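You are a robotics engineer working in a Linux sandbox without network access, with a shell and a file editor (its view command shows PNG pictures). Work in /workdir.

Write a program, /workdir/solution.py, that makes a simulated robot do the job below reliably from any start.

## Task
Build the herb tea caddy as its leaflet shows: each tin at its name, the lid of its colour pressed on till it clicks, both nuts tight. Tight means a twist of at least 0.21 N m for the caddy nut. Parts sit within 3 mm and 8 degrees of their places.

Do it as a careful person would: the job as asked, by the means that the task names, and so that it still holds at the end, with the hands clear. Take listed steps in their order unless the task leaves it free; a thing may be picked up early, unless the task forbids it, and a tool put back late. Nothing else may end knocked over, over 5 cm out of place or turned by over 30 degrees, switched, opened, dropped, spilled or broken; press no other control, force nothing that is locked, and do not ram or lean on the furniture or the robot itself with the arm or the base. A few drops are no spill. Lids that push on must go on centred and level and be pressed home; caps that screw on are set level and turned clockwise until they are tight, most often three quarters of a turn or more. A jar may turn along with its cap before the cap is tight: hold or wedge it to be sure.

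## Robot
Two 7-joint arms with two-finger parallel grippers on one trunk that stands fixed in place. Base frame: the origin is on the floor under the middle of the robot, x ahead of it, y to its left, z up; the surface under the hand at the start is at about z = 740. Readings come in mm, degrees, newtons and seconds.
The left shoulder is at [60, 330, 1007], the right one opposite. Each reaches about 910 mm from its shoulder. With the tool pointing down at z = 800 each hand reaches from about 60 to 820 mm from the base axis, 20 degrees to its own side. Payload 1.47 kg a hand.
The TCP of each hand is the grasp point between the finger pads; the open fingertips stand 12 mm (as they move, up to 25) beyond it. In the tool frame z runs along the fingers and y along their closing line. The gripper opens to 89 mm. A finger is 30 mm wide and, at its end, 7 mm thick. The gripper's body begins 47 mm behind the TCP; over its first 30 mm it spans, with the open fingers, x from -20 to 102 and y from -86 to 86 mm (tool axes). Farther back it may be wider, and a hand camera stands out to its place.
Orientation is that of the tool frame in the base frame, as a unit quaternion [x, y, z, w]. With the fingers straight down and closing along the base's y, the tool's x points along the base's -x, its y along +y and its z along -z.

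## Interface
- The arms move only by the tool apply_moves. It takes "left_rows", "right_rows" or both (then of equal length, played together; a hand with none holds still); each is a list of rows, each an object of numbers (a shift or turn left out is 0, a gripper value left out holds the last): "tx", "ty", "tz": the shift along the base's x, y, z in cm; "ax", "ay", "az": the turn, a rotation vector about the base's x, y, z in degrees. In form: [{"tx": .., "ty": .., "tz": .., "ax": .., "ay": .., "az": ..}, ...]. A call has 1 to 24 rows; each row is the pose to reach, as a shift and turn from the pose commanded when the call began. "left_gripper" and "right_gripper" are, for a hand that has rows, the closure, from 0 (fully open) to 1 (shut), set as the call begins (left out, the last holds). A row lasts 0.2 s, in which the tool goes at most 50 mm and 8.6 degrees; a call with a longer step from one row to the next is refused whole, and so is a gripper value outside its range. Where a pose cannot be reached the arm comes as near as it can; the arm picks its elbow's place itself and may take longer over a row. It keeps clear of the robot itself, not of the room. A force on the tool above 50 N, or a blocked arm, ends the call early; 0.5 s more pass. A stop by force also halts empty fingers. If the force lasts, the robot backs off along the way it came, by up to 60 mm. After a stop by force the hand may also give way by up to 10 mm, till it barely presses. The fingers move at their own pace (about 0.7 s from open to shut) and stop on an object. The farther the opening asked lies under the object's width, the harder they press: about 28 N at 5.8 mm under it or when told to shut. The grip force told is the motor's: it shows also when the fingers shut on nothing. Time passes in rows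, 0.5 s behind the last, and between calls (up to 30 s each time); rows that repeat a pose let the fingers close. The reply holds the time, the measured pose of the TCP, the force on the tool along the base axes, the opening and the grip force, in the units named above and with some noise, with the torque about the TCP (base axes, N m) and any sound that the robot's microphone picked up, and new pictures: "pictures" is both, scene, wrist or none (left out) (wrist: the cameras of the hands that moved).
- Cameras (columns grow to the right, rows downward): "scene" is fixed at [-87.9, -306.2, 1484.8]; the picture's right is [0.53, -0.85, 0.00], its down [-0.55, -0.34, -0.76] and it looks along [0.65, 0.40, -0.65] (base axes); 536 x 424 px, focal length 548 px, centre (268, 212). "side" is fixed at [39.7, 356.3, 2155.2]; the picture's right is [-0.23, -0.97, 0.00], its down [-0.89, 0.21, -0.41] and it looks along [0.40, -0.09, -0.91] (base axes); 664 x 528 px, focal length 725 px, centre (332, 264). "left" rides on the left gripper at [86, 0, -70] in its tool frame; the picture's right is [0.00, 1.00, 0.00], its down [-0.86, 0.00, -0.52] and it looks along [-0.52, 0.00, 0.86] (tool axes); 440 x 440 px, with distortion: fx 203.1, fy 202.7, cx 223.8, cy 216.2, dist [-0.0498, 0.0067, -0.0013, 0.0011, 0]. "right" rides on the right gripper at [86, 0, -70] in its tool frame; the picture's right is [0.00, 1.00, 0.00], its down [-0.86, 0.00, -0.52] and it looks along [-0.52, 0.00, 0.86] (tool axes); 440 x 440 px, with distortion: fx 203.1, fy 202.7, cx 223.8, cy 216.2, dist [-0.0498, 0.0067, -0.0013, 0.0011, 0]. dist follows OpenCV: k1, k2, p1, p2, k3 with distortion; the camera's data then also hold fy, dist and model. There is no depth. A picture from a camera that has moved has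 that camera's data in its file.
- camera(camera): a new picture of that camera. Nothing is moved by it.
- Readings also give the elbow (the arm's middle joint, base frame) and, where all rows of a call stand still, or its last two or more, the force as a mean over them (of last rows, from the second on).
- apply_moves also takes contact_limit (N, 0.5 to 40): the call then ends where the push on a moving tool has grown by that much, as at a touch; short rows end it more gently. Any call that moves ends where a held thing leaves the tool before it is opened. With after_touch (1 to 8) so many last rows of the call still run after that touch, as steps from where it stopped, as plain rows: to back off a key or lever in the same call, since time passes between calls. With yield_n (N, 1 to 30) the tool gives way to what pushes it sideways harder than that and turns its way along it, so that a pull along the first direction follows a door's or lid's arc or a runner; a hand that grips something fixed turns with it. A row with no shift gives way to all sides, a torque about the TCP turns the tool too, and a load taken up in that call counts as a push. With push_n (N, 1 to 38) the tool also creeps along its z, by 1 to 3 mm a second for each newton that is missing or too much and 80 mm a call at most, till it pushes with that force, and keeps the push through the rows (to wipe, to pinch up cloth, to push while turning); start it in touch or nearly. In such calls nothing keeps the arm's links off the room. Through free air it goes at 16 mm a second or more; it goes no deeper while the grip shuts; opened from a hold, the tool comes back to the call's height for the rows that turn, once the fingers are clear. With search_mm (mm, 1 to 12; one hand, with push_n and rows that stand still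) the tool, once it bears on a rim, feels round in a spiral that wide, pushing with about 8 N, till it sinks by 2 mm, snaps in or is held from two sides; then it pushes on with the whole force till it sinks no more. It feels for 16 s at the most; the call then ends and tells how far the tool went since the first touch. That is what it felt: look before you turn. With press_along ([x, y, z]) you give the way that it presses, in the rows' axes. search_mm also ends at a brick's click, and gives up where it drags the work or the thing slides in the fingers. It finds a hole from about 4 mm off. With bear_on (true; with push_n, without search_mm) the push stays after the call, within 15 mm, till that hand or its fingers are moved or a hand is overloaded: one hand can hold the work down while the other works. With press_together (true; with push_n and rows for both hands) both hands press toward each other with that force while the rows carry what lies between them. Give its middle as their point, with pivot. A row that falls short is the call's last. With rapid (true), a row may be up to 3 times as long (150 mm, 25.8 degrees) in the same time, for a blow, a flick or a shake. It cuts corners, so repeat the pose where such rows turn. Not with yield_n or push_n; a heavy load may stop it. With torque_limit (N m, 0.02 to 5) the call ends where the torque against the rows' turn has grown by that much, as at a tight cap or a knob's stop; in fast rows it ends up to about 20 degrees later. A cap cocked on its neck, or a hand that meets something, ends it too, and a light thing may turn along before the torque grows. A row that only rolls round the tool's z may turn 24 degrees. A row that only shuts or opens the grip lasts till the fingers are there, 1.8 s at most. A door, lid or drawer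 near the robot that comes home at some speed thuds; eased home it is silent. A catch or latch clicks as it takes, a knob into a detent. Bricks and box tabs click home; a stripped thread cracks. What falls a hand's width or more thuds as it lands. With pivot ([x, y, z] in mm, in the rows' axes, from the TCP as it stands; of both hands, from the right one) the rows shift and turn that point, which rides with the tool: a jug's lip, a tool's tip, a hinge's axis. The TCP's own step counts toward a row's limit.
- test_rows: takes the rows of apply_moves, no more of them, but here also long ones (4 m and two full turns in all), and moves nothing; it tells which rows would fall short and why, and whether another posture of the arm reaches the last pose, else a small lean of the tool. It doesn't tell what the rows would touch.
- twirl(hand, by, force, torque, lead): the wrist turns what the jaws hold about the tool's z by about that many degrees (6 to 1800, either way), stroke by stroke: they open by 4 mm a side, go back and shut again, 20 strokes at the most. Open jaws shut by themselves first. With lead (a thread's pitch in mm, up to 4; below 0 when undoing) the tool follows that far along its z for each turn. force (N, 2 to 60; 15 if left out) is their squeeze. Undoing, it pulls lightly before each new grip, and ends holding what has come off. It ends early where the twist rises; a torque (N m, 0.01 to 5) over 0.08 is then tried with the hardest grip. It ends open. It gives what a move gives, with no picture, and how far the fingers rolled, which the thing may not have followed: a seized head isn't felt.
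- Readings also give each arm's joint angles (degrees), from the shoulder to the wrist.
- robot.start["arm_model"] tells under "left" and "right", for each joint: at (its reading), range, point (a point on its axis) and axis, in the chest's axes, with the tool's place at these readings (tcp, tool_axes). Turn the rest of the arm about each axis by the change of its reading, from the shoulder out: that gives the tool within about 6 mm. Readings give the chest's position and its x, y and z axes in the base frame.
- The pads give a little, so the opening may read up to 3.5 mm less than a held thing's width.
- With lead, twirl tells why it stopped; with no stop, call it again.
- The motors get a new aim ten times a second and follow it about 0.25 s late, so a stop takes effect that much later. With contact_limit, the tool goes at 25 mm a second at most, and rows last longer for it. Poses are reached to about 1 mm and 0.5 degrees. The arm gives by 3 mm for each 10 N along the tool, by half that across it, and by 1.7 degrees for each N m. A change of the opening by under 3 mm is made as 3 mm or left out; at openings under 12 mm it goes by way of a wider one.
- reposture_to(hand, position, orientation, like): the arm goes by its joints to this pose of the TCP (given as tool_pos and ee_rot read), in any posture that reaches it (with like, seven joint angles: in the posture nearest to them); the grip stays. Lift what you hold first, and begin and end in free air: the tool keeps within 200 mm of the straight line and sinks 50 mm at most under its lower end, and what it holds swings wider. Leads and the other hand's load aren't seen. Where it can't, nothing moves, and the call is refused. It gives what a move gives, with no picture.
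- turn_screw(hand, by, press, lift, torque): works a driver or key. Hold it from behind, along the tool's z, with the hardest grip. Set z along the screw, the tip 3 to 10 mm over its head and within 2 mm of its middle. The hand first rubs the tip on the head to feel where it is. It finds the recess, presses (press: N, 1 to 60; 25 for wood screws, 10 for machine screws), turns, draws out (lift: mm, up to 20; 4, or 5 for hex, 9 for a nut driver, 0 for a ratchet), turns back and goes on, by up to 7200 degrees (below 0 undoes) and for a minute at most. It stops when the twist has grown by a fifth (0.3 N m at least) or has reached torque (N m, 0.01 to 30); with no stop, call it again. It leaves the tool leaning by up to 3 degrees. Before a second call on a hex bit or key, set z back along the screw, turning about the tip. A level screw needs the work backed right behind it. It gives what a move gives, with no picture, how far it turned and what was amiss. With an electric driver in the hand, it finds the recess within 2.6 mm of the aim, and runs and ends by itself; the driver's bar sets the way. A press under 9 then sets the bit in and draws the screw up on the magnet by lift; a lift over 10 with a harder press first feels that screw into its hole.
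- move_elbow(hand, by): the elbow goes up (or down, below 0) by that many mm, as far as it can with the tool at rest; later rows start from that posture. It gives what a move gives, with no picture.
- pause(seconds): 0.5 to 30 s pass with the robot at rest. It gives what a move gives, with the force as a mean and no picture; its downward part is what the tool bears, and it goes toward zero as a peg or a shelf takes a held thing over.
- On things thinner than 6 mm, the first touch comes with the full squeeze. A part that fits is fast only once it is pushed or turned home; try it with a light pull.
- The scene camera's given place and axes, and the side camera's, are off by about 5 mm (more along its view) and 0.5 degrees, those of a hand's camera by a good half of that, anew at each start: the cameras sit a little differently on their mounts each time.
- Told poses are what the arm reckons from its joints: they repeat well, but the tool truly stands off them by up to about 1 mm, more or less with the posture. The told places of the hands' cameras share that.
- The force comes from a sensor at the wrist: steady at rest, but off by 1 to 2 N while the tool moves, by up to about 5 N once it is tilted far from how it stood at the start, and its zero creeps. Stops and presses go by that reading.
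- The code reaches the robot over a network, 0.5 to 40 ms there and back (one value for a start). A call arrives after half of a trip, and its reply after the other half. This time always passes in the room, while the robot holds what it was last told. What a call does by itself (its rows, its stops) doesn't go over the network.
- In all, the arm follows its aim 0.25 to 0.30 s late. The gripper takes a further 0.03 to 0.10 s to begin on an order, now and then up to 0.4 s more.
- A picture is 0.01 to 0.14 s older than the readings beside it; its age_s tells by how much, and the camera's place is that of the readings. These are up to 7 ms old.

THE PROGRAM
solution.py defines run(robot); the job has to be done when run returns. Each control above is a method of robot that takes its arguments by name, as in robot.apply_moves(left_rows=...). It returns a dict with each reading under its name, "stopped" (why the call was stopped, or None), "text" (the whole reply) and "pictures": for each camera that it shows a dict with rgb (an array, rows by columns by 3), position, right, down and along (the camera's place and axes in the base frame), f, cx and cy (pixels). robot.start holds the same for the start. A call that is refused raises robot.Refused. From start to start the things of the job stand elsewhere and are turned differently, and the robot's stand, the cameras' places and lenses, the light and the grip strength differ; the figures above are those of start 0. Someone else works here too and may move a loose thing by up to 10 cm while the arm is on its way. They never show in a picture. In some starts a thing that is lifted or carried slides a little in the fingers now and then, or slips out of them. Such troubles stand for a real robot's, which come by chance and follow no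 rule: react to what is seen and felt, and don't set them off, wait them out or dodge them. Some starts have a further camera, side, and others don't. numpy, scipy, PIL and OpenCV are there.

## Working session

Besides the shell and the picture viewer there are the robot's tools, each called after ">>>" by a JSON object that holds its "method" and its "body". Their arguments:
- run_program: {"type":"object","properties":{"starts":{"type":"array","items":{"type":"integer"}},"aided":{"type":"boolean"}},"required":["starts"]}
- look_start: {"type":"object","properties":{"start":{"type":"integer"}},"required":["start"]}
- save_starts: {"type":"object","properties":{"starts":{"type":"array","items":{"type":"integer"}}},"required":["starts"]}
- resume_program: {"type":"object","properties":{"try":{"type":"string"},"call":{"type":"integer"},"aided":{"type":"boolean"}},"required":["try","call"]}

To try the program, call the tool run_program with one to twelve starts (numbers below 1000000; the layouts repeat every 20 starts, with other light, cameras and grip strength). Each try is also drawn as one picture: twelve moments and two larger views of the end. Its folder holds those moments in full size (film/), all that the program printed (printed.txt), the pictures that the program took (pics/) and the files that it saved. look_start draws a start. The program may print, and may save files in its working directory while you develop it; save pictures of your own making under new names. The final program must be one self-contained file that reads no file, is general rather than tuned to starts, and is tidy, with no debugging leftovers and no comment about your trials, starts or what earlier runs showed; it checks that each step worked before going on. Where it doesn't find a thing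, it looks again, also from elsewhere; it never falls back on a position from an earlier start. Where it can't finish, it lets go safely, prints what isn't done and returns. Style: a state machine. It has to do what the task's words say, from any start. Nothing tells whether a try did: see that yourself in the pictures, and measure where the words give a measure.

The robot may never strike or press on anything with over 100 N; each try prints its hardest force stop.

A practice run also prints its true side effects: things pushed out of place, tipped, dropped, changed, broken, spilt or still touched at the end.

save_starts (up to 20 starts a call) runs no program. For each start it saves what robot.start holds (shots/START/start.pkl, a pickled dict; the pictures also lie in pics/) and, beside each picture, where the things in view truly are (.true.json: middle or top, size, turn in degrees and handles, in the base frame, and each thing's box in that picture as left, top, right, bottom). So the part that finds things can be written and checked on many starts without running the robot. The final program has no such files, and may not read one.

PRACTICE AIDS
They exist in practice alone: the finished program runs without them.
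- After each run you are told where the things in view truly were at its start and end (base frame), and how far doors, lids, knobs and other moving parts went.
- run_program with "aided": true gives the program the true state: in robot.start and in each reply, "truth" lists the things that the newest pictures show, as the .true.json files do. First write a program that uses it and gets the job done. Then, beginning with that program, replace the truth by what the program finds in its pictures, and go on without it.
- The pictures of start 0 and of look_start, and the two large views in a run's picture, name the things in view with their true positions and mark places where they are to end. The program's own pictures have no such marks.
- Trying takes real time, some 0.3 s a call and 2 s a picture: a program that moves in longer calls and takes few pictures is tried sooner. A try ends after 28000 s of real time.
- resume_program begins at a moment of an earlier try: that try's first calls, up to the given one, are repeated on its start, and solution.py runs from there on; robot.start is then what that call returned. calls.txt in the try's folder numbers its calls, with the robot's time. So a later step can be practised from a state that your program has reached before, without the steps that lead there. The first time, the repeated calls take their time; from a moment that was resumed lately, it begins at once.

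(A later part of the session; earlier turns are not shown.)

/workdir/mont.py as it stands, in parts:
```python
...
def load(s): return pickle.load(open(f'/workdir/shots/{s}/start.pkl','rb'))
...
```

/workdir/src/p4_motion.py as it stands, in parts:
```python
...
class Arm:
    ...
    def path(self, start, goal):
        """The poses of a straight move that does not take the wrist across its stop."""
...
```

```bash
cd /workdir && cat src/p6_job.py
```

```text
# ---------------------------------------------------------------- the job

# Where the cameras stand for a look over the table, as the left arm takes them; mirrored for the right.
LOOKOUTS = {"left": ((500, 570, 1080), (660, 580, 1110), (540, 420, 1100), (640, 280, 1130),
                     (480, 230, 1080), (560, 80, 1110)),
            "right": ((470, -10, 1080), (660, -30, 1130), (560, -140, 1080), (680, -230, 1110),
                      (470, -280, 1080))}
MOST_TROUBLES = 8
HARDEST_PRESS = 45.0
TIGHT = 0.3


class Job:
    """The state machine. Each state does one step, checks it and returns the next state."""

    def __init__(self, robot):
        self.link = Link(robot)
        self.left, self.right = Arm(self.link, "left"), Arm(self.link, "right")
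        self.scene = Scene()
        self.planner = Planner(self.scene, self.left, self.right)
        self.arm, self.part, self.plan = self.left, self.scene.parts[0], None
        self.turn = 0
        self.surveyed = self.inspected = False
        self.last_seen = None

    def run(self, state):
        while state:
            try:
                state = state()
            except Trouble as trouble:
                print(f"{self.part.name}: {trouble}")
                self.part.troubles += 1
                if self.part.troubles > MOST_TROUBLES + 2:
                    break
                state = self.recover if self.part.troubles <= MOST_TROUBLES else self.give_up
        missing = [part.name for part in self.scene.parts if not part.done]
        print("Not done: " + ", ".join(missing) if missing else "The caddy is built.")

    # ------------------------------------------------------------ moves and looks that states share

    def travel(self, goal, gap=None):
        arm = self.arm
        arm.play(self.scene.route(arm, goal, max(arm.gap, gap or 0)), gap)
        if arm.pose.apart(goal) > 3:
            arm.move(goal)

    def park(self):
        self.travel(self.arm.posed(np.array([300.0, 520.0 * self.arm.side, 1060.0]), -UP, 180))

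    def use(self, arm):
        if arm is not self.arm:
            self.park()
            self.arm = arm

    def look_at(self, point, height, twist):
        """A view from about that height, with the tool pointing at the point."""
        arm = self.arm
        for lean in range(0, 41, 8):
            way = arm.leaning(point, lean)
            tool = arm.posed(point - way * height, way, twist)
            if arm.slack(tool) > 0:
                break
        self.travel(arm.drawn_in(tool), None if arm.held else FULL_GAP)
        return arm.look()

    def look_over_table(self, shift=(0, 0, 0)):
        views = {}
        for arm in (self.right, self.left):
            self.use(arm)
            for lens in np.add(LOOKOUTS[arm.name], shift):
                tool = arm.posed(lens, arm.leaning(lens, 31), 180)
                self.travel(arm.drawn_in(tool.shifted(-tool.R @ arm.camera.mount.p)), FULL_GAP)
                views.setdefault(arm, []).append(arm.look())
            if not self.surveyed:
                arm.camera.take_balance([view.rgb for view in views[arm]])
        return views[self.right] + views[self.left]

    def follow_box(self, view):
        """Keep track of the box. Tells whether it was still about where it had been."""
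        scene = self.scene
        if scene.track_box([view]):
            return True
        print("The box is not where it was.")
        centre = scene.box.pose.p
        seats = [part for part in scene.parts if part.seat]
        for height in (230, 300):
            views = [self.look_at(centre, height, twist) for twist in (80, 180, 280)]
            for part in seats:
                part.pose = None
            found = scene.find(scene.box, views, (centre[:2] - 300, centre[:2] + 300))
            scene.carry_along()
            if found and scene.track_box(views):
                return False
        raise Trouble("the box is not to be seen")

    def goal(self):
        """The tool's pose with the held part in its place."""
        target = self.plan.spot or self.scene.target(self.part).turned(spin(self.turn))
        return target @ self.arm.hold.inverse()

    # ------------------------------------------------------------ states

    def survey(self):
        """Find all things, and find out how the cameras sit on the hands."""
        scene = self.scene
        views = self.look_over_table((0, 15 * self.part.troubles, 10 * self.part.troubles))
        if not scene.find(scene.box, views):
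            raise Trouble("the box is not to be seen")
        scene.find(scene.leaflet, views, BACK_AREA)
        close = [self.look_at(scene.box.pose.p, 125, twist) for twist in (180, 290, 60)]
        own = [view for view in views if view.camera is self.left.camera] + close
        for reaches in ((8, 6, 4, 3), FINE, FINE):
            fit([scene.box], own, [], STANDING, reaches, camera=self.left.camera)
        lids = [lid for lid in scene.of_kind(LID) if scene.find(lid, views)]
        for reaches in (COARSE, FINE):
            fit([scene.box] + lids, views + close, [], LOOSE, reaches, camera=self.right.camera)
        fit([scene.box], own, [], STANDING)
        scene.find(scene.leaflet, views, BACK_AREA)
        for lid in lids:
            lid.pose = None
        for thing in scene.of_kind(LID) + scene.of_kind(TIN, HANDLE, LONG_DIVIDER, CROSS_DIVIDER, NUT) + scene.mats:
            scene.find(thing, views + close)
        scene.stands = [Thing("stands", stands_shape(part.shape.solids[0].half[0]), part.pose)
                        for part in scene.of_kind(LONG_DIVIDER, CROSS_DIVIDER) if part.pose]
        self.surveyed = True
        return self.choose

    def choose(self):
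        """Take up the leaflet's next part."""
        left_over = [part for part in self.scene.parts if not part.done]
        if not left_over:
            return self.finish
        self.part = left_over[0]
        if not self.planner.box_in_reach(self.scene.box.pose):
            return self.fetch_box
        if self.part.handling is HANDLE and not self.inspected:
            return self.inspect
        return self.locate if self.part.pose else self.search

    def fetch_box(self):
        """Slide the box within reach by its nearer lug."""
        self.use(self.left)
        scene, arm = self.scene, self.arm
        grips = [Pose((s * 121, 0, tip_length(35) - 12), downward(yaw)) for s in SIGNS for yaw in (0, 180)]
        goal = self.planner.box_shift()
        grip = min(grips, key=lambda g: strain(arm, scene.box.pose @ g) + strain(arm, goal @ g))
        self.travel((scene.box.pose @ grip).shifted(UP * APPROACH), 60)
        if self.follow_box(arm.look()):
            tool = scene.box.pose @ grip
            if arm.feel(tool, 4, 4):
                raise Trouble("the fingers met something at the box")
            arm.grip(0)
            if abs(arm.gap - 35) > 5:
                raise Trouble("the fingers missed the box")
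            arm.feel(goal @ grip, 25, 4)
            scene.box.pose = scene.box.pose.turned(spin(heading(arm.pose.x) - heading(tool.x)), tool.p)
            scene.box.pose = scene.box.pose.shifted((arm.pose.p - tool.p) * LEVEL)
            scene.carry_along()
            arm.grip(60)
            arm.move(arm.pose.shifted(UP * APPROACH))
            self.follow_box(self.look_at(scene.box.pose.p, 125, arm.twist(arm.pose)))
        if not self.planner.box_in_reach(scene.box.pose):
            raise Trouble("the box is still out of reach")
        return self.choose

    def search(self):
        """Look for the part round where it last was, then all over the table."""
        scene, part = self.scene, self.part
        if part.pose:
            self.last_seen = part.middle
        part.pose = part.seat = None
        if self.last_seen is not None:
            centre = self.last_seen * LEVEL + UP * (TABLE + 20)
            self.use(min((self.left, self.right), key=lambda arm: norm(centre - arm.shoulder)))
            views = [self.look_at(centre, 220, twist) for twist in (70, 180, 290)]
            scene.track_box(views)
            if scene.find(part, views, (centre[:2] - 230, centre[:2] + 230)):
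                return self.locate
        self.last_seen = None
        if scene.find(part, self.look_over_table((0, -20 * part.troubles, 10 * part.troubles))):
            return self.locate
        raise Trouble("it is not to be seen")

    def locate(self):
        """Look at the part from close by and settle how to take it."""
        part = self.part
        for _ in range(3):
            self.plan = plan = self.planner.plan(part)
            self.use(plan.arm)
            before = part.pose
            tool = before @ plan.grip
            if part.tilt > 4 and len(part.views) > 3:
                twist = 180 + wrap(self.arm.twist(tool) - 90, 200)
                part.views = part.views + [self.look_at(part.middle, 120, twist)]
            self.travel(tool.shifted(-tool.z * APPROACH), plan.gap)
            if not self.sight(self.arm.look()):
                return self.search
            tool = part.pose @ plan.grip
            if part.pose.apart(before) < 5 and self.arm.reaches(tool):
                return self.pick
        return self.pick

    def sight(self, view):
        """Correct the loose part's pose by a new view. Tells whether it shows there."""
        part, scene = self.part, self.scene
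        before, slack = part.pose, LOOSE if part.shape.round and part.tilt < 45 else RESTING
        if not scene.refit(part, part.views + [view], slack):
            starts = [before.shifted(spin(a)[:, 0] * 7) for a in range(0, 360, 60)]
            if not scene.refit(part, [view], RESTING, starts):
                return False
            part.views = []
        part.views = part.views + [view]
        return True

    def pick(self):
        """Go down round the part, look once more, shut the fingers and lift."""
        arm, part, plan = self.arm, self.part, self.plan
        tool = part.pose @ plan.grip
        arm.move(tool.shifted(-tool.z * APPROACH))
        if arm.feel(tool, 4, 4) and arm.feel(tool, 4) and norm(arm.pose.p - tool.p) > 2:
            part.shunned.append(tool)
            raise Trouble("the fingers met something on the way down")
        if not self.sight(arm.look()):
            raise Trouble("it is not between the fingers")
        tool = part.pose @ plan.grip
        if norm(tool.p - arm.pose.p) > 1.5:
            arm.feel(Pose(tool.p, arm.pose.R), 4)
        hold = centred(part, arm.pose.inverse() @ part.pose)
        arm.grip(0)
        if abs(arm.gap - part.shape.width) > 3:
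            part.shunned.append(tool)
            raise Trouble(f"the fingers shut to {arm.gap:.0f} mm")
        arm.held, arm.hold, part.seat, part.views = part, hold, None, []
        start = arm.pose
        arm.play([start.shifted(UP * z) for z in (4, 10, 20, 35, 52, APPROACH, APPROACH)])
        return self.aim

    def aim(self):
        """Hold the part over its place and measure how it sits in the fingers."""
        arm, part, scene = self.arm, self.part, self.scene
        hover = UP * (APPROACH if self.plan.spot else part.handling.hover)
        for _ in range(4):
            if not self.plan.spot:
                self.turn = self.planner.setting(arm, part, arm.hold, scene.target(part), part.handling.spins)[1]
                if self.turn is None:
                    return self.set_aside
            goal = self.goal()
            self.travel(goal.shifted(hover))
            view = arm.look()
            pivot = view.tool.out(UP * (tip_length(arm.gap) - 6))
            starts = [part.pose.turned(rot(view.tool.y * a), pivot).shifted(view.tool.z * z + view.tool.x * x)
                      for a in (0, -12, 12, -25, 25) for x, z in ((0, 0), (0, 5), (-5, 0), (5, 0))]
            slack = IN_HAND[:3] + (4,) + IN_HAND[4:] if part.handling is HANDLE else IN_HAND
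            if not scene.refit(part, [view], slack, starts[1:], view.tool.R):
                raise Trouble("it cannot be made out in the fingers")
            arm.hold = view.tool.inverse() @ part.pose
            if not self.plan.spot:
                if not self.follow_box(view):
                    continue
                if part.tin and scene.refit(part.tin, [view], SLIDING):
                    part.tin.seat = scene.box.pose.inverse() @ part.tin.pose
            if self.goal().apart(goal) < 5:
                return self.set_down if self.plan.spot else self.insert
        raise Trouble("it does not come to rest over its place")

    def set_aside(self):
        """Choose a spot for a part that sits too badly in the fingers to be put in."""
        self.plan.spot = self.planner.spot(self.arm, self.part, self.arm.hold, UPRIGHT)[1]
        if not self.plan.spot:
            raise Trouble("there is no room to set it down")
        return self.aim

    def set_down(self):
        """Set the part on its spot and let go."""
        arm, goal = self.arm, self.goal()
        arm.move(goal.shifted(UP * 25))
        for _ in range(3):
            if not arm.feel(goal.shifted(-UP * 12), 3) or arm.pose.p[2] < goal.p[2] + 5:
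                break
        else:
            raise Trouble("something is in the way on the spot")
        self.let_go(self.plan.gap)
        self.part.views = [arm.look()]
        return self.locate if self.scene.refit(self.part, self.part.views, RESTING) else self.search

    def let_go(self, gap):
        arm = self.arm
        arm.held = None
        arm.grip(gap)
        start = arm.pose
        arm.play([start.shifted(-start.z * back) for back in (5, 12, 25, 45, APPROACH, APPROACH)])

    def insert(self):
        """Lower the part into its place, feeling round where it bears on an edge."""
        arm, way, goal = self.arm, self.part.handling, self.goal()
        arm.play([goal.shifted(UP * (way.hover - down)) for down in (0, 6, 12, 12)])
        for attempt in range(5):
            arm.feel(goal.shifted(-UP * 4), way.touch)
            if arm.pose.p[2] < goal.p[2] + 2.8:
                return self.tighten if way is NUT else self.release
            if attempt < 4:
                reach, turn, push = way.wiggle
                arm.wiggle(goal, reach * (1 + attempt / 4), turn, push)
        raise Trouble("it does not go in")

    def release(self):
        part = self.part
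        seat = self.scene.box.pose.inverse() @ part.pose
        home = part.place.p[2] - (NUT_TRAVEL if part.handling is NUT else 0)
        part.seat = Pose(seat.p * LEVEL + UP * home, spin(heading(seat.x)))
        self.let_go(part.shape.width + part.handling.release)
        return self.verify

    def verify(self):
        """See that the part sits in its place."""
        scene, part = self.scene, self.part
        self.arm.grip(FULL_GAP)
        view = self.arm.look()
        if not self.follow_box(view):
            view = self.look_at(part.pose.p, 90, 180)
        if not scene.refit(part, [view], SEATED):
            raise Trouble("it does not show in its place")
        part.seat, part.views = scene.box.pose.inverse() @ part.pose, [view]
        if norm((part.pose.p - scene.target(part).p) * LEVEL) > 2.2:
            raise Trouble("it sits off its place")
        if part.tin:
            return self.press
        part.done = True
        return self.choose

    def press(self):
        """Press the lid home with the shut fingertips."""
        arm, lid = self.arm, self.part
        top = self.scene.box.pose.out(lid.seat.p * LEVEL + UP * lid.place.p[2])
        tool = Pose(top + UP * tip_length(0), downward(heading(-arm.pose.x)))
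        arm.move(tool.shifted(UP * 25), 0)
        arm.grip(0)
        rest = arm.reading("force")
        arm.feel(tool.shifted(-UP * 6), 4)
        if abs(arm.pose.p[2] - tool.p[2]) > 3:
            raise Trouble("it does not lie level on its tin")
        snapped, push = False, 0.0
        while not snapped and push < HARDEST_PRESS - 2 and arm.pose.p[2] > tool.p[2] - 5:
            depth = min(2.5, (HARDEST_PRESS - push) / 4)
            arm.play([Pose(tool.p * LEVEL + UP * (arm.pose.p[2] - depth), tool.R)] * 2)
            snapped, push = "snap" in self.link.reply["text"], (arm.reading("force") - rest)[2]
        arm.move(tool.shifted(UP * 40), within=4)
        if not snapped:
            raise Trouble("it does not click")
        lid.seat = lid.seat.shifted(UP * (LID_HOME - LID_SET))
        lid.done = True
        return self.choose

    def inspect(self):
        """Before the handle covers them, see that all tins stand in the middle of their cells."""
        self.use(self.left)
        scene = self.scene
        views = [self.look_at(scene.box.pose.p, 150, twist) for twist in (100, 260)]
        if self.follow_box(views[-1]):
            scene.track_box(views)
            for lid in scene.of_kind(LID):
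                scene.refit(lid, views, SEATED)
                lid.seat = scene.box.pose.inverse() @ lid.pose
                print(lid.name, lid.seat.p - lid.place.p)
            self.inspected = True
        return self.choose

    def tighten(self):
        """Screw the nut down in short strokes that keep the fingers clear of the handle."""
        arm, nut = self.arm, self.part
        centre, gap = arm.pose, nut.shape.width + nut.handling.release
        rest = arm.reading("force")

        def arc(first, last, step=8.0):
            return [centre.turned(spin(a)) for a in np.linspace(first, last, 1 + math.ceil(abs(last - first) / step))]

        def regrip():
            now = wrap(heading(arm.pose.x) - heading(centre.x))
            arm.play(arc(now, now) * 2 + arc(now, STROKE), gap)
            arm.grip(0)
            if abs(arm.gap - nut.shape.width) > 3:
                raise Trouble("the fingers lost it")

        arm.play(arc(0, -STROKE, 5), push_n=4)
        arm.held = None
        for stroke in range(60):
            regrip()
            hard = arm.play(arc(STROKE, -STROKE) + arc(-STROKE, -STROKE), torque_limit=TIGHT)
            if hard or arm.reading("wrist_torque")[2] > 0.15:
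                regrip()
                arm.play(arc(STROKE, -STROKE, 3))
                regrip()
                reply = self.link.act("twirl", hand=arm.name, by=20, force=40, torque=TIGHT)
                if "rose to the torque" in reply["text"]:
                    nut.pose = self.scene.target(nut)
                    return self.release
            give = np.clip(0.08 * (arm.reading("force") - rest), -0.3, 0.3) * LEVEL
            centre = centre.shifted(give - UP * (2 * STROKE / 360) * (stroke < 42))
        raise Trouble("it does not get tight")

    def recover(self):
        """Get the hand clear after a trouble and go back to a state that looks afresh."""
        arm, part = self.arm, self.part
        if not self.surveyed:
            return self.survey
        if arm.held and abs(arm.gap - part.shape.width) < 4:
            arm.move(arm.drawn_in(arm.pose.shifted(UP * max(0, TABLE + 90 - part.bottom))), within=4)
            return self.aim
        dropped, arm.held = arm.held, None
        if arm.reading("finger_force") > 12:
            arm.grip(min(FULL_GAP, arm.gap + 8))
        back = max(0, TABLE + 100 - hand(arm.pose, arm.gap).bottom)
        arm.move(arm.drawn_in(arm.pose.shifted(-arm.pose.z * back)), within=4)
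        part.seat = None
        return self.search if dropped or not part.pose else self.choose

    def give_up(self):
        """Put down what the hand holds and leave."""
        arm = self.arm
        if arm.held:
            places, rooms = self.planner.free_ground(arm.held, 25)
            near = np.linalg.norm((places - arm.shoulder) * LEVEL, axis=1) < 660
            shift = places[np.argmax(rooms - 1000 * ~near)] - arm.held.middle * LEVEL - UP * arm.held.bottom
            tool = arm.pose.shifted(shift)
            self.travel(tool.shifted(UP * APPROACH))
            arm.feel(tool.shifted(-UP * 15), 4)
        self.let_go(min(FULL_GAP, arm.gap + 12))
        return self.finish

    def finish(self):
        self.park()


def run(robot):
    job = Job(robot)
    job.park()
    job.run(job.survey)
```

```bash
cd /workdir && cat build.py dev/shim.py dev/off.py dev/sub.py dev/show.py dev/fing.py dev/inhand.py lg; ls runs runs/021* | head -60
```

```text
import sys,glob,re
src=''.join(open(f).read() for f in sorted(glob.glob('/workdir/src/p[0-9]_*.py')))
if len(sys.argv)>1 and sys.argv[1]=='final':
    open('/workdir/solution.py','w').write(src)
else:
    states=re.findall(r'\n    def (\w+)\(self\):',src[src.index('-- states\n'):])
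    stop=sys.argv[1] if len(sys.argv)>1 else None
    open('/workdir/solution.py','w').write(src+f'\nSTOP_AFTER={stop!r}\nSTATES={states!r}\n'+open('/workdir/dev/shim.py').read())
compile(open('/workdir/solution.py').read(),'s','exec'); print(len(src.split('\n')),'lines')


# ================= development shim =================
import pickle, time, traceback
np.set_printoptions(suppress=True, precision=1, linewidth=200)
DEV = dict(calls=0, pics=0, log=[], job=None, t0=time.process_time())
def ps(P):
    return '[%.1f %.1f %.1f|%.1f/%.1f]' % (*P.p, heading(P.x), min(angle(P.z, UP), angle(P.z, -UP)))
_ask = Link.ask
def ask(self, control, **a):
    DEV['calls'] += 1
    r = _ask(self, control, **a)
    if control == 'camera':
        DEV['pics'] += 1
        return r
    if 'left_tool_pos' in r:
        n = a.get('hand') or ('left' if 'left_rows' in a else 'right')
        extra = [l for l in r['text'].split('\n') if not l.startswith(('clock', 'left_', 'right_', 'chest', 'left j', 'right j'))]
        extra = '|'.join(extra).replace("the force on the tool changed by as much as was asked; the commanded pose now lies on the row's line, as far along as the tool got", 'TOUCH')
        P = Pose(r[n + '_tool_pos'], Rotation.from_quat(r[n + '_ee_rot']).as_matrix())
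        opts = {k: (round(v, 2) if isinstance(v, float) else v) for k, v in a.items() if not k.endswith('_rows') and k != 'press_along'}
        print('      #%d %s n%d %s -> %s F%s T%.2f g%.1f/%.0f %s' % (DEV['calls'], n[0], len(a.get(n + '_rows', ())), opts or '', ps(P), r[n + '_force'], r[n + '_wrist_torque'][2], r[n + '_finger_gap'], r[n + '_finger_force'], extra[:260]))
    return r
Link.ask = ask
_look = Arm.look
def look(self):
    v = _look(self); v.index = DEV['pics']; v.gap = self.gap
    DEV['log'].append(dict(kind='view', index=v.index, call=DEV['calls'], arm=self.name, tool=(v.tool.p, v.tool.R), gap=self.gap, rgb=cv2.imencode('.png', v.rgb)[1]))
    return v
Arm.look = look
def snap(tag):
    j = DEV['job']; sc = j.scene
    T = [(t.name, t.pose.p, t.pose.R) for t in (sc.box, sc.leaflet, *sc.parts, *sc.mats) if t.pose]
    cams = {a.name: dict(mount=(a.camera.mount.p, a.camera.mount.R), told=(a.camera.told.p, a.camera.told.R), focal=a.camera.focal, centre=a.camera.centre, dist=a.camera.dist, balance=a.camera.balance) for a in (j.left, j.right)}
    DEV['log'].append(dict(kind='snap', tag=tag, pics=DEV['pics'], call=DEV['calls'], things=T, cams=cams, part=j.part.name))
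_refit = Scene.refit
def refit(self, thing, views, slack, starts=(), axes=np.eye(3)):
    before = thing.pose
    DEV['log'].append(dict(kind='refit', name=thing.name, before=(before.p, before.R), views=[v.index for v in views], slack=slack, axes=axes))
    ok = _refit(self, thing, views, slack, starts, axes)
    e, c = evidence(thing, views[-1:], self.others(thing))
    print('    refit %s v%d(%d) %s e%.2f c%.2f d%s r%s -> %s' % (thing.name, views[-1].index, len(views), 'ok' if ok else 'FAIL', e, c, (thing.pose.p - before.p) @ axes, rotvec(thing.pose.R @ before.R.T) @ axes, ps(thing.pose)))
    snap('refit ' + thing.name)
    return ok
Scene.refit = refit
_find = Scene.find
def find(self, thing, views, area=AREA):
    t = time.process_time(); ok = _find(self, thing, views, area)
    print('    find %s %s' % (thing.name, 'e%.2f c%.2f ' % evidence(thing, views, self.others(thing)) + ps(thing.pose) if ok else 'NONE'), '%.0fs' % (time.process_time() - t))
    return ok
Scene.find = find
_plan = Planner.plan
def plan(self, part):
    t = time.process_time(); p = _plan(self, part); tool = part.pose @ p.grip
    print('    plan %s %s tool %s tw%.0f slack%.0f pitch%.0f gap%.0f spot %s %.1fs' % (part.name, p.arm.name, ps(tool), p.arm.twist(tool), p.arm.slack(tool), angle(p.grip.z, -UP), p.gap, p.spot and ps(p.spot), time.process_time() - t))
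    return p
Planner.plan = plan
class Stop(BaseException): pass
def wrap_state(name):
    f = getattr(Job, name)
    def g(self):
        print('  %s: %s  (call %d, pic %d, clock %.0f, cpu %.0f)' % (name.upper(), self.part.name, DEV['calls'], DEV['pics'], self.link.reply['clock'], time.process_time() - DEV['t0']))
        DEV.setdefault('states', []).append((name, self.part.name))
        if name == 'choose' and STOP_AFTER and (STOP_AFTER == 'survey' or any(p.done and p.name == STOP_AFTER for p in self.scene.parts)): raise Stop
        try:
            return f(self)
        except Trouble as e:
            print('  !!TROUBLE', e); DEV.setdefault('troubles', []).append('%s/%s: %s' % (self.part.name, name, str(e)[:70])); raise
        finally:
            snap(name)
    setattr(Job, name, g)
for _n in STATES: wrap_state(_n)
_init = Job.__init__
def init(self, robot):
    _init(self, robot); DEV['job'] = self
Job.__init__ = init
_run = run
def run(robot):
    try:
        _run(robot)
    except Stop:
        pass
    except Exception:
        print(traceback.format_exc()); DEV.setdefault('troubles', []).append(traceback.format_exc()[-400:])
    pickle.dump(DEV['log'], open('log.pkl', 'wb'))
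    j = DEV['job']
    for a in (j.left, j.right):
        d = a.camera.told.inverse() @ a.camera.mount; print('mount', a.name, d.p, np.round(rotvec(d.R) * 10) / 10)
    print(' ' * 2600)
    print('SUMMARY calls %d pics %d clock %.0f cpu %.0f searches %d; not done %s; troubles %s' % (DEV['calls'], DEV['pics'], j.link.reply['clock'], time.process_time() - DEV['t0'], sum(s[0] == 'search' for s in DEV['states']), [p.name for p in j.scene.parts if not p.done][:3], DEV.get('troubles')))
import pickle,sys,time,glob,numpy as np
sys.path.insert(0,'/workdir')
from mont import mont
for f in sorted(glob.glob('/workdir/src/p[1-5]_*.py')): exec(compile(open(f).read(),f,'exec'))
np.set_printoptions(suppress=True,precision=1,linewidth=170)
TRUTH=pickle.load(open('/workdir/truth.pkl','rb'))
NAMES={'herb caddy box':'box','long divider':'long divider','cross divider':'cross divider','chamomile tin':'yellow tin','mint tin':'green tin','horchata tin':'pink tin','aniseed tin':'blue tin','guayusa tin':'purple tin','verbena tin':'orange tin','caddy handle':'handle'}
def myname(n): return NAMES.get(n,n.replace('tin lid','lid'))
def loadviews(run):
    S=pickle.load(open(f'/workdir/runs/{run}/shots.pkl','rb')); cams={}; V=[]
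    for p in S:
        if 'tool' not in p: continue
        T=Pose(*p['tool'])
        if p['cam'] not in cams: cams[p['cam']]=Camera(p,T); cams[p['cam']].take_balance([q['rgb'] for q in S if q['cam']==p['cam']]); cams[p['cam']].name=p['cam']
        v=View(cams[p['cam']],p,p['gap']); v.tag=p['tag']; V.append(v)
    return V,cams
def overlay(v,things,sc=2,others=None,fingers=False):
    im=cv2.resize(v.rgb,None,fx=sc,fy=sc,interpolation=cv2.INTER_CUBIC)
    for t in things:
        m=visible_marks(t,v,[o for o in (things if others is None else others) if o is not t])
        for u in (v.project(m[:,:3])+.5)*sc-.5: cv2.circle(im,(int(u[0]*16),int(u[1]*16)),14,(255,0,0),-1,cv2.LINE_AA,4)
    if fingers:
        c=cv2.resize(v.open_pixels([]),None,fx=sc,fy=sc); im[(c>.3)&(c<.7)]=(0,255,255)
    return im
def shape_of(n):
    k=n.split()
    if k[-1]=='lid': return lid_shape(k[0])
    if k[-1]=='tin': return tin_shape(k[0])
    return dict(box=box_shape,leaflet=leaflet_shape,handle=handle_shape,nut=nut_shape,long=lambda:divider_shape(89.5,(-30,30)),cross=lambda:divider_shape(59.5,()),mat=lambda:mat_shape(160,139))[k[0]]()
def found(s): return [Thing(n,shape_of(n),Pose(p,R)) for n,p,R in pickle.load(open(f'/workdir/dev/found{s}.pkl','rb'))]
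def survey(s): return loadviews(glob.glob(f'/workdir/runs/01[67]_start{s}')[0].split('/')[-1])
def crop(v,things,p,size=300,sc=4,others=None):
    u=v.project(np.array([p],float))[0]; M=np.array([[sc,0,size/2-sc*u[0]],[0,sc,size/2-sc*u[1]]])
    im=cv2.warpAffine(v.rgb,M,(size,size),flags=cv2.INTER_CUBIC)
    for t in things:
        m=visible_marks(t,v,[o for o in (things if others is None else others) if o is not t])
        for w in v.project(m[:,:3])@M[:,:2].T+M[:,2]: cv2.circle(im,(int(w[0]*16),int(w[1]*16)),16,(255,0,0),-1,cv2.LINE_AA,4)
    return im
class Log:
    def __init__(s,run):
        run=glob.glob(f'/workdir/runs/{run}*')[0]; s.run=run; s.start=int(run.split('start')[-1])
        s.L=pickle.load(open(run+'/log.pkl','rb')); s.snaps=[e for e in s.L if e['kind']=='snap']; s.refits=[e for e in s.L if e['kind']=='refit']
        s.cams={}
        st=pickle.load(open('/workdir/shots/0/start.pkl','rb'))
        for n,c in s.snaps[-1]['cams'].items():
            cam=Camera(dict(st['pictures'][n],f=c['focal'][0],fy=c['focal'][1],cx=c['centre'][0],cy=c['centre'][1],dist=c['dist']),Pose())
            cam.mount,cam.told,cam.balance,cam.name=Pose(*c['mount']),Pose(*c['told']),c['balance'],n; s.cams[n]=cam
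        s.raw={e['index']:e for e in s.L if e['kind']=='view'}; s.V={}
    def view(s,i):
        if i not in s.V:
            e=s.raw[i]; cam=s.cams[e['arm']]; P=Pose(*e['tool'])@cam.told
            s.V[i]=View(cam,dict(rgb=cv2.imdecode(e['rgb'],1),position=P.p,right=P.x,down=P.y,along=P.z),e['gap']); s.V[i].index=i
        return s.V[i]
    def survey(s):
        n=[e for e in s.snaps if e['tag']=='survey'][0]['pics']
        return [s.view(i) for i in sorted(s.raw) if i<=n]
    def scene(s,pic=None,tag=None,last=True):
        E=[e for e in s.snaps if (pic is None or e['pics']==pic) and (tag is None or e['tag']==tag)]
        e=E[-1 if last else 0]; sc=Scene(); mats=list(sc.mats)
        for n,p,R in e['things']:
            t=mats.pop(0) if n=='mat' else [t for t in (sc.box,sc.leaflet,*sc.parts) if t.name==n][0]
            t.pose=Pose(p,R)
        return sc
def ps(P): return '[%.1f %.1f %.1f|%.0f/%.0f]' % (*P.p, heading(P.x), min(angle(P.z, UP), angle(P.z, -UP))) if P else None
def sub(f,a,b):
    f=[g for g in __import__('glob').glob('/workdir/src/p*.py')+['/workdir/dev/shim.py'] if f in g][0]
    s=open(f).read(); assert s.count(a)==1,(f,s.count(a),a); open(f,'w').write(s.replace(a,b))
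# show.py RUN 46 47:nocrop ...   overlay of the last snapshot at each view, beside the plain picture
exec(open('/workdir/dev/off.py').read())
import os
L=Log(sys.argv[1]); ims=[]; S=int(os.environ.get('S',330)); Z=float(os.environ.get('Z',2.2))
for a in sys.argv[2:]:
    i=int(a.split(':')[0]); v=L.view(i)
    E=[e for e in L.snaps if e['pics']==i and e['tag'].startswith('refit')] or [e for e in L.snaps if e['pics']>=i][:1]
    sc=L.scene(pic=E[-1]['pics'],tag=E[-1]['tag']); T=sc.others()
    name=a.split(':')[1] if ':' in a else E[-1]['part']
    t=[t for t in T if t.name==name]; c=t[0].middle if t else v.tool.p
    im=crop(v,T,c,S,Z); cv2.putText(im,str(i),(4,16),0,0.55,(255,255,0),2)
    ims+= [im] if os.environ.get('NOPLAIN') else [im,crop(v,[],c,S,Z)]
mont(ims,min(len(ims),int(os.environ.get('C',4))),'/tmp/a.png')
exec(open('/workdir/dev/off.py').read())
from scipy.optimize import least_squares
runs=['018']+[f'019_start{s}' for s in range(21,31)]+[f'021_start{s}' for s in (0,31,33,34,35)]
D=[]
for run in runs:
    L=Log(run); V=L.survey()
    for n in ('left','right'):
        W=[v for v in V if v.camera.name==n]; cam=W[0].camera; P=cam.told
        v=View(cam,dict(rgb=np.mean([w.rgb for w in W],axis=0),position=P.p,right=P.x,down=P.y,along=P.z),88.8); D.append((L.start,n,v))
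def marks(q):
    a,b,c,d=q; M=[];I=[]
    for s in SIGNS:
        for k,l in enumerate([line((-15,s*(44.4+a),-20),(-15,s*(44.4+a),9),2),line((-13,s*(44.4+b),12),(13,s*(44.4+b),12),2),line((15,s*46.5,12+c),(15,s*50,12+c),.5),line((15,s*(50.5+d),-3),(15,s*(50.5+d),11),1.5)]):
            M.append(l); I+=[k]*len(l)
    return np.vstack(M),np.array(I)
q=np.array([.5,.5,-.5,0]); off=np.zeros((len(D),3))
for reach in (5,3,2,1.5):
    obs=[]
    for (s,n,v),o in zip(D,off):
        m,I=marks(q); m[:,:3]+=o; obs.append(v.edges(m,reach))
    def res(x,prior=True):
        q=x[:4]; off=x[4:].reshape(-1,3); m,I=marks(q)
        r=[((v.project(m[:,:3]+o)-f)*ac).sum(1)*g for (s,n,v),o,(f,ac,g) in zip(D,off,obs)]
        return np.concatenate(r+[off.mean(0)[[0,2]]*300]) if prior else np.array(r)
    x=least_squares(res,np.r_[q,off.ravel()],loss='cauchy',f_scale=.4).x; q=x[:4]; off=x[4:].reshape(-1,3)
np.set_printoptions(precision=2); print(q); r=res(x,False); m,I=marks(q)
print('rms',[round(float(np.sqrt((r[:,I==k]**2).mean())),2) for k in range(4)])
for (s,n,v),o in zip(D,off):
    d=v.camera.told.inverse()@v.camera.mount
    print(s,n,o,'mountcorr',v.camera.mount.p-v.camera.told.p,'f',v.camera.focal[0])
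exec(open('/workdir/dev/off.py').read())
import os
ims=[]
for run in sys.argv[1:]:
    L=Log(run); prev=None
    for k,e in enumerate(L.L):
        if e['kind']=='snap' and e['tag']=='pick': prev='pick'
        if e['kind']=='refit' and tuple(e['slack'][:2])==(4,.3) and prev:
            prev=None
            if os.environ.get('K','') not in e['name']: continue
            sc=Scene(); t=[t for t in sc.parts if t.name==e['name']][0]; t.pose=Pose(*e['before']); v=L.view(e['views'][-1])
            im=crop(v,[t],v.tool.out([15,0,0]),int(os.environ.get('S',480)),float(os.environ.get('Z',1.6)))
            if 'divider' in t.name: im=np.ascontiguousarray(im[:,170:-170])
            cv2.putText(im,'%d v%d'%(L.start,v.index),(4,16),0,0.5,(255,255,0),2); ims.append(im)
mont(ims,int(os.environ.get('C',9)),'/tmp/a.png')
#!/bin/bash
# lg RUN PATTERN [N] [occurrence]
f=$(ls -d /workdir/runs/$1*|head -1)/printed.txt
grep -v '^ *$' $f | sed -e "s/'contact_limit': /cl/; s/'[a-z]*_gripper': /gr/; s/stopped in row/row/; s/(left hand): //; s/(right hand): //; s/^ *//; s/(call.*clock/(t/; s/, cpu.*)/)/" | cut -c1-${W:-200} | awk -v p="$2" -v k=${4:-1} '$0~p{c++} c>=k' | head -${3:-40}
runs:
002_start0
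003_start0
004_start0
005_start0
006_start0
007_start0
008_start0
009_start0
010_start0
011_start0
012_start0
013_start0
014_start0
015_start0
016_start1
017_start10
017_start13
017_start16
017_start18
017_start19
017_start2
017_start3
017_start5
017_start6
017_start8
017_start9
018_start0
019_start21
019_start22
019_start23
019_start24
019_start25
019_start26
019_start27
019_start28
019_start29
019_start30
020_start0
021_start0
021_start31
021_start33
021_start34
021_start35

runs/021_start0:
calls.txt
film
film.png
log.pkl
pics
printed.txt
solution.py

runs/021_start31:
calls.txt
film
film.png
log.pkl
pics
```

View /workdir/runs/021_start0/film.png

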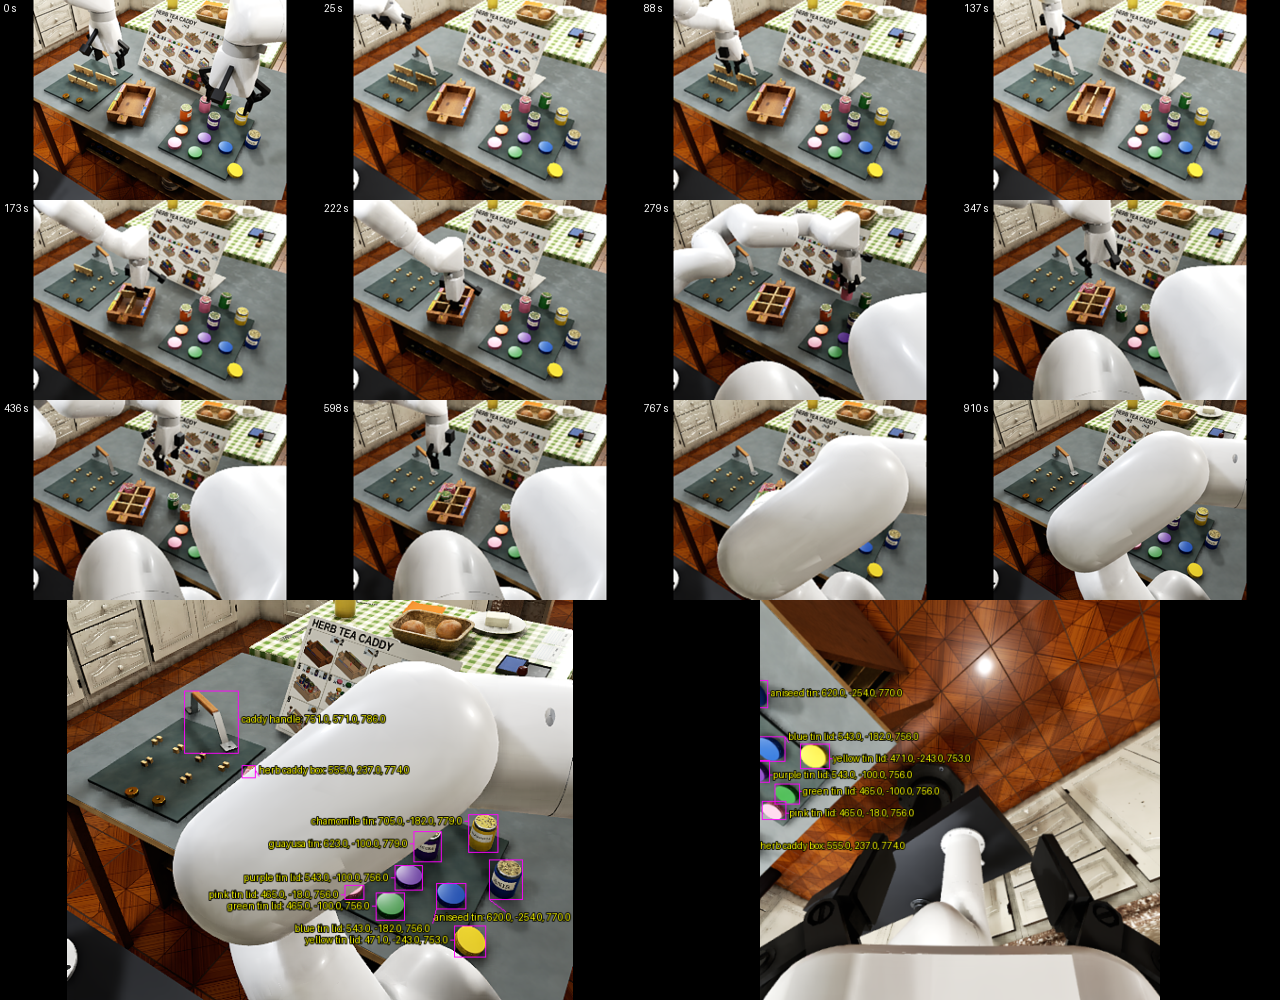

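```bash
cd /workdir && python - <<'E'
import json
d=json.load(open('shots/0/pics/000_scene.true.json')) if __import__('os').path.exists('shots/0/pics/000_scene.true.json') else None
print(json.dumps(d)[:1500])
E
ls shots/0 shots/0/pics; ./lg 021_start0 'CHOOSE: pink tin|CHOOSE: second' 70
```

```text
{"time_s": 0.0, "things": [{"name": "herb caddy box", "centre": [554.0, 237.0, 774.0], "size": [272.0, 148.0, 69.0], "yaw": 18.0, "tilt": 0, "foot_top_z": [740.0, 809.0], "box": [154, 166, 259, 269]}, {"name": "long divider", "centre": [547.0, 523.0, 767.0], "size": [179.0, 8.0, 37.0], "yaw": -89.0, "tilt": 0, "foot_top_z": [749.0, 786.0], "box": [72, 156, 137, 196]}, {"name": "cross divider", "centre": [626.0, 596.0, 767.0], "size": [119.0, 8.0, 37.0], "yaw": -89.0, "tilt": 0, "foot_top_z": [749.0, 786.0], "box": [85, 135, 127, 163]}, {"name": "cross divider", "centre": [628.0, 452.0, 767.0], "size": [119.0, 8.0, 37.0], "yaw": -89.0, "tilt": 0, "foot_top_z": [749.0, 786.0], "box": [131, 153, 176, 183]}, {"name": "chamomile tin", "centre": [705.0, -182.0, 779.0], "size": [46.0, 46.0, 60.0], "yaw": -90.0, "tilt": 0, "foot_top_z": [749.0, 809.0], "box": [425, 227, 456, 267]}, {"name": "mint tin", "centre": [769.0, -91.0, 774.0], "size": [46.0, 46.0, 60.0], "yaw": 3.0, "tilt": 14, "foot_top_z": [739.0, 809.0], "box": [391, 196, 420, 232]}, {"name": "horchata tin", "centre": [695.0, -31.0, 779.0], "size": [46.0, 46.0, 60.0], "yaw": 87.0, "tilt": 0, "foot_top_z": [749.0, 809.0], "box": [350, 203, 377, 240]}, {"name": "aniseed tin", "centre": [620.0, -254.0, 770.0], "size": [46.0, 46.0, 60.0], "yaw": -97.0, "tilt": 0, "foot_top_z": [740.0, 800.0], "box": [447, 275, 482, 317]}, {"name": "guayusa tin", "centre": [623.0, -100.0, 779.0], "size": [46.0, 46.0, 60.0], "yaw": -90.0, "tilt"
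shots/0:
pics
start.pkl

shots/0/pics:
000_left.json
000_left.png
000_left.true.json
000_right.json
000_right.png
000_right.true.json
000_scene.json
000_scene.png
000_scene.true.json
000_side.json
000_side.png
000_side.true.json
CHOOSE: second cross divider  (t 228)
LOCATE: pink tin  (t 228)
plan pink tin left tool [692.7 -28.4 816.4|-30.0/7.8] tw180 slack24 pitch8 gap66 spot None 0.1s
#108 l n8 {gr0.26} -> [684.9 -23.4 886.1|-29.9/7.8] F[0.3, 0.2, 0.3] T-0.01 g65.7/0 
refit pink tin v32(15) ok e0.78 c0.80 d[-0.1 -0.1  0.1] r[-0.1 -0.  -0. ] -> [694.9 -29.8 810.3|-0.0/0.3]
PICK: pink tin  (t 231)
#110 l n2  -> [684.4 -22.6 885.1|-29.9/7.6] F[0.1, 0.0, 0.0] T-0.01 g65.7/0 
#111 l n18 {cl4} -> [692.6 -29.1 817.3|-29.8/8.2] F[0.3, 0.2, 0.3] T-0.01 g65.7/0 
refit pink tin v33(16) ok e0.63 c0.74 d[-0.2  0.1  0.3] r[-0.3 -0.1 -0. ] -> [694.7 -29.7 810.6|-0.1/0.5]
#113 l n2 {gr1.0} -> [692.5 -29.0 816.9|-29.8/8.2] F[0.2, 0.1, 0.3] T-0.01 g45.2/28 
#114 l n7  -> [692.6 -29.2 887.8|-29.8/8.3] F[0.0, 0.2, 0.7] T0.00 g4.0/3 row 7 the held thing left the tool; the commanded pose is now the measured one
!!TROUBLE the pink tin left the fingers
pink tin: the pink tin left the fingers
RECOVER: pink tin  (t 240)
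#115 l n2  -> [692.6 -29.2 887.7|-29.8/8.3] F[0.2, 0.1, 0.3] T0.00 g0.0/20 
SEARCH: pink tin  (t 241)
#116 l n19  -> [299.3 520.7 1060.3|38.3/0.1] F[0.1, -0.1, 0.0] T0.00 g0.0/19 
#117 r n17 {gr0.0} -> [666.4 -43.7 977.7|-84.7/7.7] F[0.0, 0.6, 0.1] T0.00 g88.8/0 
#119 r n17 {gr0.0} -> [666.8 -43.6 978.2|25.5/8.3] F[0.0, 0.6, 0.4] T-0.01 g88.8/0 
#121 r n17 {gr0.0} -> [666.9 -43.3 977.9|134.7/8.3] F[0.2, 0.3, 0.3] T0.00 g88.8/0 
refit box v36(3) FAIL e0.00 c0.00 d[0. 0. 0.] r[0. 0. 0.] -> [553.1 238.8 790.0|18.1/0.1]
find pink tin e0.82 c0.94 [695.3 -31.6 806.9|-0.1/0.1] 1s
LOCATE: pink tin  (t 257)
plan pink tin left tool [692.9 -30.2 813.0|-30.1/8.0] tw180 slack24 pitch8 gap66 spot None 0.1s
#123 r n22  -> [334.1 -475.1 1052.4|-17.4/1.1] F[0.1, 0.3, 0.0] T0.01 g88.8/0 
#124 r n4  -> [300.6 -519.7 1060.3|-38.4/0.1] F[0.3, 0.0, -0.5] T0.01 g88.8/0 
#125 l n19 {gr0.26} -> [684.3 -25.5 882.0|-30.0/8.2] F[0.1, 0.1, 0.3] T0.00 g66.0/0 
refit pink tin v37(4) ok e0.63 c0.75 d[-0.3 -0.1  1.4] r[-0.2  0.1  0. ] -> [694.9 -31.7 808.3|-0.1/0.3]
PICK: pink tin  (t 270)
#127 l n2  -> [684.2 -25.2 883.8|-29.9/8.0] F[0.2, 0.3, 0.2] T0.00 g66.0/0 
#128 l n18 {cl4} -> [693.6 -30.4 814.6|-29.9/8.0] F[0.0, 0.1, 0.4] T0.00 g66.0/0 
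refit pink tin v38(5) ok e0.58 c0.73 d[-0.4  0.1  2. ] r[-0.1 -0.2  0. ] -> [694.5 -31.6 810.3|-0.0/0.4]
#130 l n1 {cl4} -> [692.0 -29.9 816.7|-29.9/8.0] F[0.2, 0.3, 0.0] T-0.01 g66.0/0 
#131 l n2 {gr1.0} -> [692.0 -30.0 816.8|-29.9/8.0] F[0.0, 0.2, 0.1] T-0.01 g45.2/28 
#132 l n7  -> [691.7 -30.2 886.4|-30.0/7.7] F[0.3, 0.2, 0.1] T-0.01 g45.2/28 
AIM: pink tin  (t 279)
#133 l n14  -> [598.5 287.7 889.0|-27.0/7.9] F[0.2, 0.2, -0.4] T-0.01 g45.2/28 
refit pink tin v39(1) ok e0.73 c0.70 d[ 1.2  0.2 -0.2] r[-0.1 -0.1 -0. ] -> [600.5 286.8 882.9|153.1/0.2]
refit box v39(1) ok e0.92 c0.94 d[-0.  -0.4  0. ] r[-0.  0.  0.] -> [553.0 238.5 790.0|18.1/0.1]
INSERT: pink tin  (t 282)
#135 l n4  -> [596.4 287.9 877.2|-27.0/7.9] F[0.1, 0.2, -0.3] T-0.01 g45.2/28 
#136 l n22 {cl3} -> [597.0 287.7 822.2|-26.6/7.7] F[0.2, 0.2, -0.3] T-0.01 g45.2/28 
#137 l n3 {cl3} -> [597.6 287.8 819.6|-26.8/7.7] F[-0.1, 0.0, 0.0] T-0.01 g45.2/28 row 3 TOUCH
RELEASE: pink tin  (t 290)
#138 l n2 {gr0.42} -> [597.5 287.8 819.6|-26.8/7.9] F[0.1, 0.2, 0.0] T-0.01 g51.2/0 
#139 l n6  -> [588.2 291.6 889.3|-26.8/7.9] F[0.0, 0.2, 0.0] T-0.01 g51.6/0 
VERIFY: pink tin  (t 293)
#140 l n2 {gr0.0} -> [588.3 291.7 889.1|-26.8/7.9] F[0.1, 0.1, -0.2] T-0.01 g88.8/0 
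refit box v40(1) ok e0.91 c0.90 d[ 0.3  0.2 -0. ] r[-0.  0. -0.] -> [553.3 238.7 790.0|18.1/0.1]
refit pink tin v40(1) ok e0.86 c0.41 d[-1.5  1.  -0.1] r[-0.1 -0.1  0. ] -> [600.0 286.9 812.9|153.2/0.2]
CHOOSE: pink tin  (t 294)
LOCATE: green tin  (t 294)
plan green tin right tool [766.2 -90.2 792.4|0.0/11.0] tw161 slack17 pitch24 gap66 spot [549.6 85.3 800.0|-139.7/0.0] 0.5s
#142 l n12  -> [299.9 519.5 1059.6|38.1/0.3] F[-0.1, 0.1, 0.0] T0.00 g88.8/0 
#143 r n21 {gr0.0} -> [752.6 -96.2 893.4|90.1/8.2] F[0.7, 0.3, -0.1] T0.01 g88.8/0 
#145 r n14 {gr0.26} -> [753.2 -89.8 862.6|-0.0/11.3] F[0.7, 0.7, 0.0] T-0.01 g66.0/0 
refit green tin v42(16) ok e0.45 c0.98 d[ 0.2  0.  -0.3] r[1.8 0.6 8.9] -> [775.5 -90.2 804.5|9.4/13.6]
plan green tin right tool [766.3 -91.2 792.2|8.6/10.7] tw170 slack19 pitch24 gap66 spot [549.6 85.3 800.0|-139.7/0.0] 0.4s
#147 r n16 {gr0.0} -> [752.5 -95.2 893.7|98.8/8.0] F[0.5, 0.3, -0.2] T0.00 g88.8/0 
#149 r n14 {gr0.26} -> [753.7 -95.8 861.2|8.8/10.8] F[0.6, 0.2, 0.5] T0.01 g66.0/0 
refit green tin v44(18) ok e0.63 c1.00 d[ 0.1 -0.1 -0.3] r[-0.6  0.3 -2.3] -> [775.7 -90.2 804.2|6.9/13.9]
PICK: green tin  (t 315)
#151 r n2  -> [753.8 -93.4 860.6|6.6/10.5] F[0.9, 0.5, 0.0] T-0.01 g66.0/0 
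#152 r n18 {cl4} -> [767.0 -91.6 791.7|6.1/10.5] F[0.3, 0.5, 0.6] T0.00 g66.0/0 
refit green tin v45(19) ok e0.66 c0.78 d[ 0.2 -0.2 -0.3] r[-0.9  0.  -4.8] -> [775.8 -90.5 803.8|1.9/13.9]
#154 r n2 {gr1.0} -> [766.8 -91.3 791.6|6.1/10.5] F[0.3, 0.6, 0.4] T0.00 g46.0/28 
#155 r n7  -> [767.0 -91.5 862.2|6.2/10.1] F[0.6, 0.7, -0.3] T-0.01 g46.0/28 
AIM: green tin  (t 324)
#156 r n13  -> [544.7 81.5 854.8|40.2/24.2] F[0.8, 0.6, 0.6] T0.01 g46.0/28 
refit green tin v46(1) ok e0.46 c0.99 d[-2.7  0.1  2.5] r[ -0.  -14.9  -0. ] -> [547.7 84.8 865.2|-139.6/14.8]
```

```bash
cd /workdir && export OMP_NUM_THREADS=1 OPENBLAS_NUM_THREADS=1 && K=tin C=4 S=400 Z=2 python dev/inhand.py 021_start0 021_start33 021_start34 021_start35 020_start0 && cp /tmp/a.png /tmp/b.png && K=divider C=9 python dev/inhand.py 021_start0 021_start33 021_start34 021_start35 021_start31; cat mont.py
```

```text
import pickle,sys,cv2,numpy as np
def load(s): return pickle.load(open(f'/workdir/shots/{s}/start.pkl','rb'))
def mont(ims,cols,path):
    h=max(i.shape[0] for i in ims); w=max(i.shape[1] for i in ims)
    rows=(len(ims)+cols-1)//cols
    M=np.zeros((rows*h,cols*w,3),np.uint8)
    for k,i in enumerate(ims):
        M[k//cols*h:k//cols*h+i.shape[0],k%cols*w:k%cols*w+i.shape[1]]=i
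    cv2.imwrite(path,M[:,:,::-1])
if __name__=='__main__':
    for a in range(0,20,10):
        ims=[]
        for s in range(a,a+10):
            d=load(s); im=d['scene']['rgb'].copy() if 'scene' in d else d['pictures']['scene']['rgb'].copy()
            cv2.putText(im,str(s),(5,20),0,0.7,(255,0,0),2); ims.append(im)
        mont(ims,4,f'v/scene{a}.png')
```

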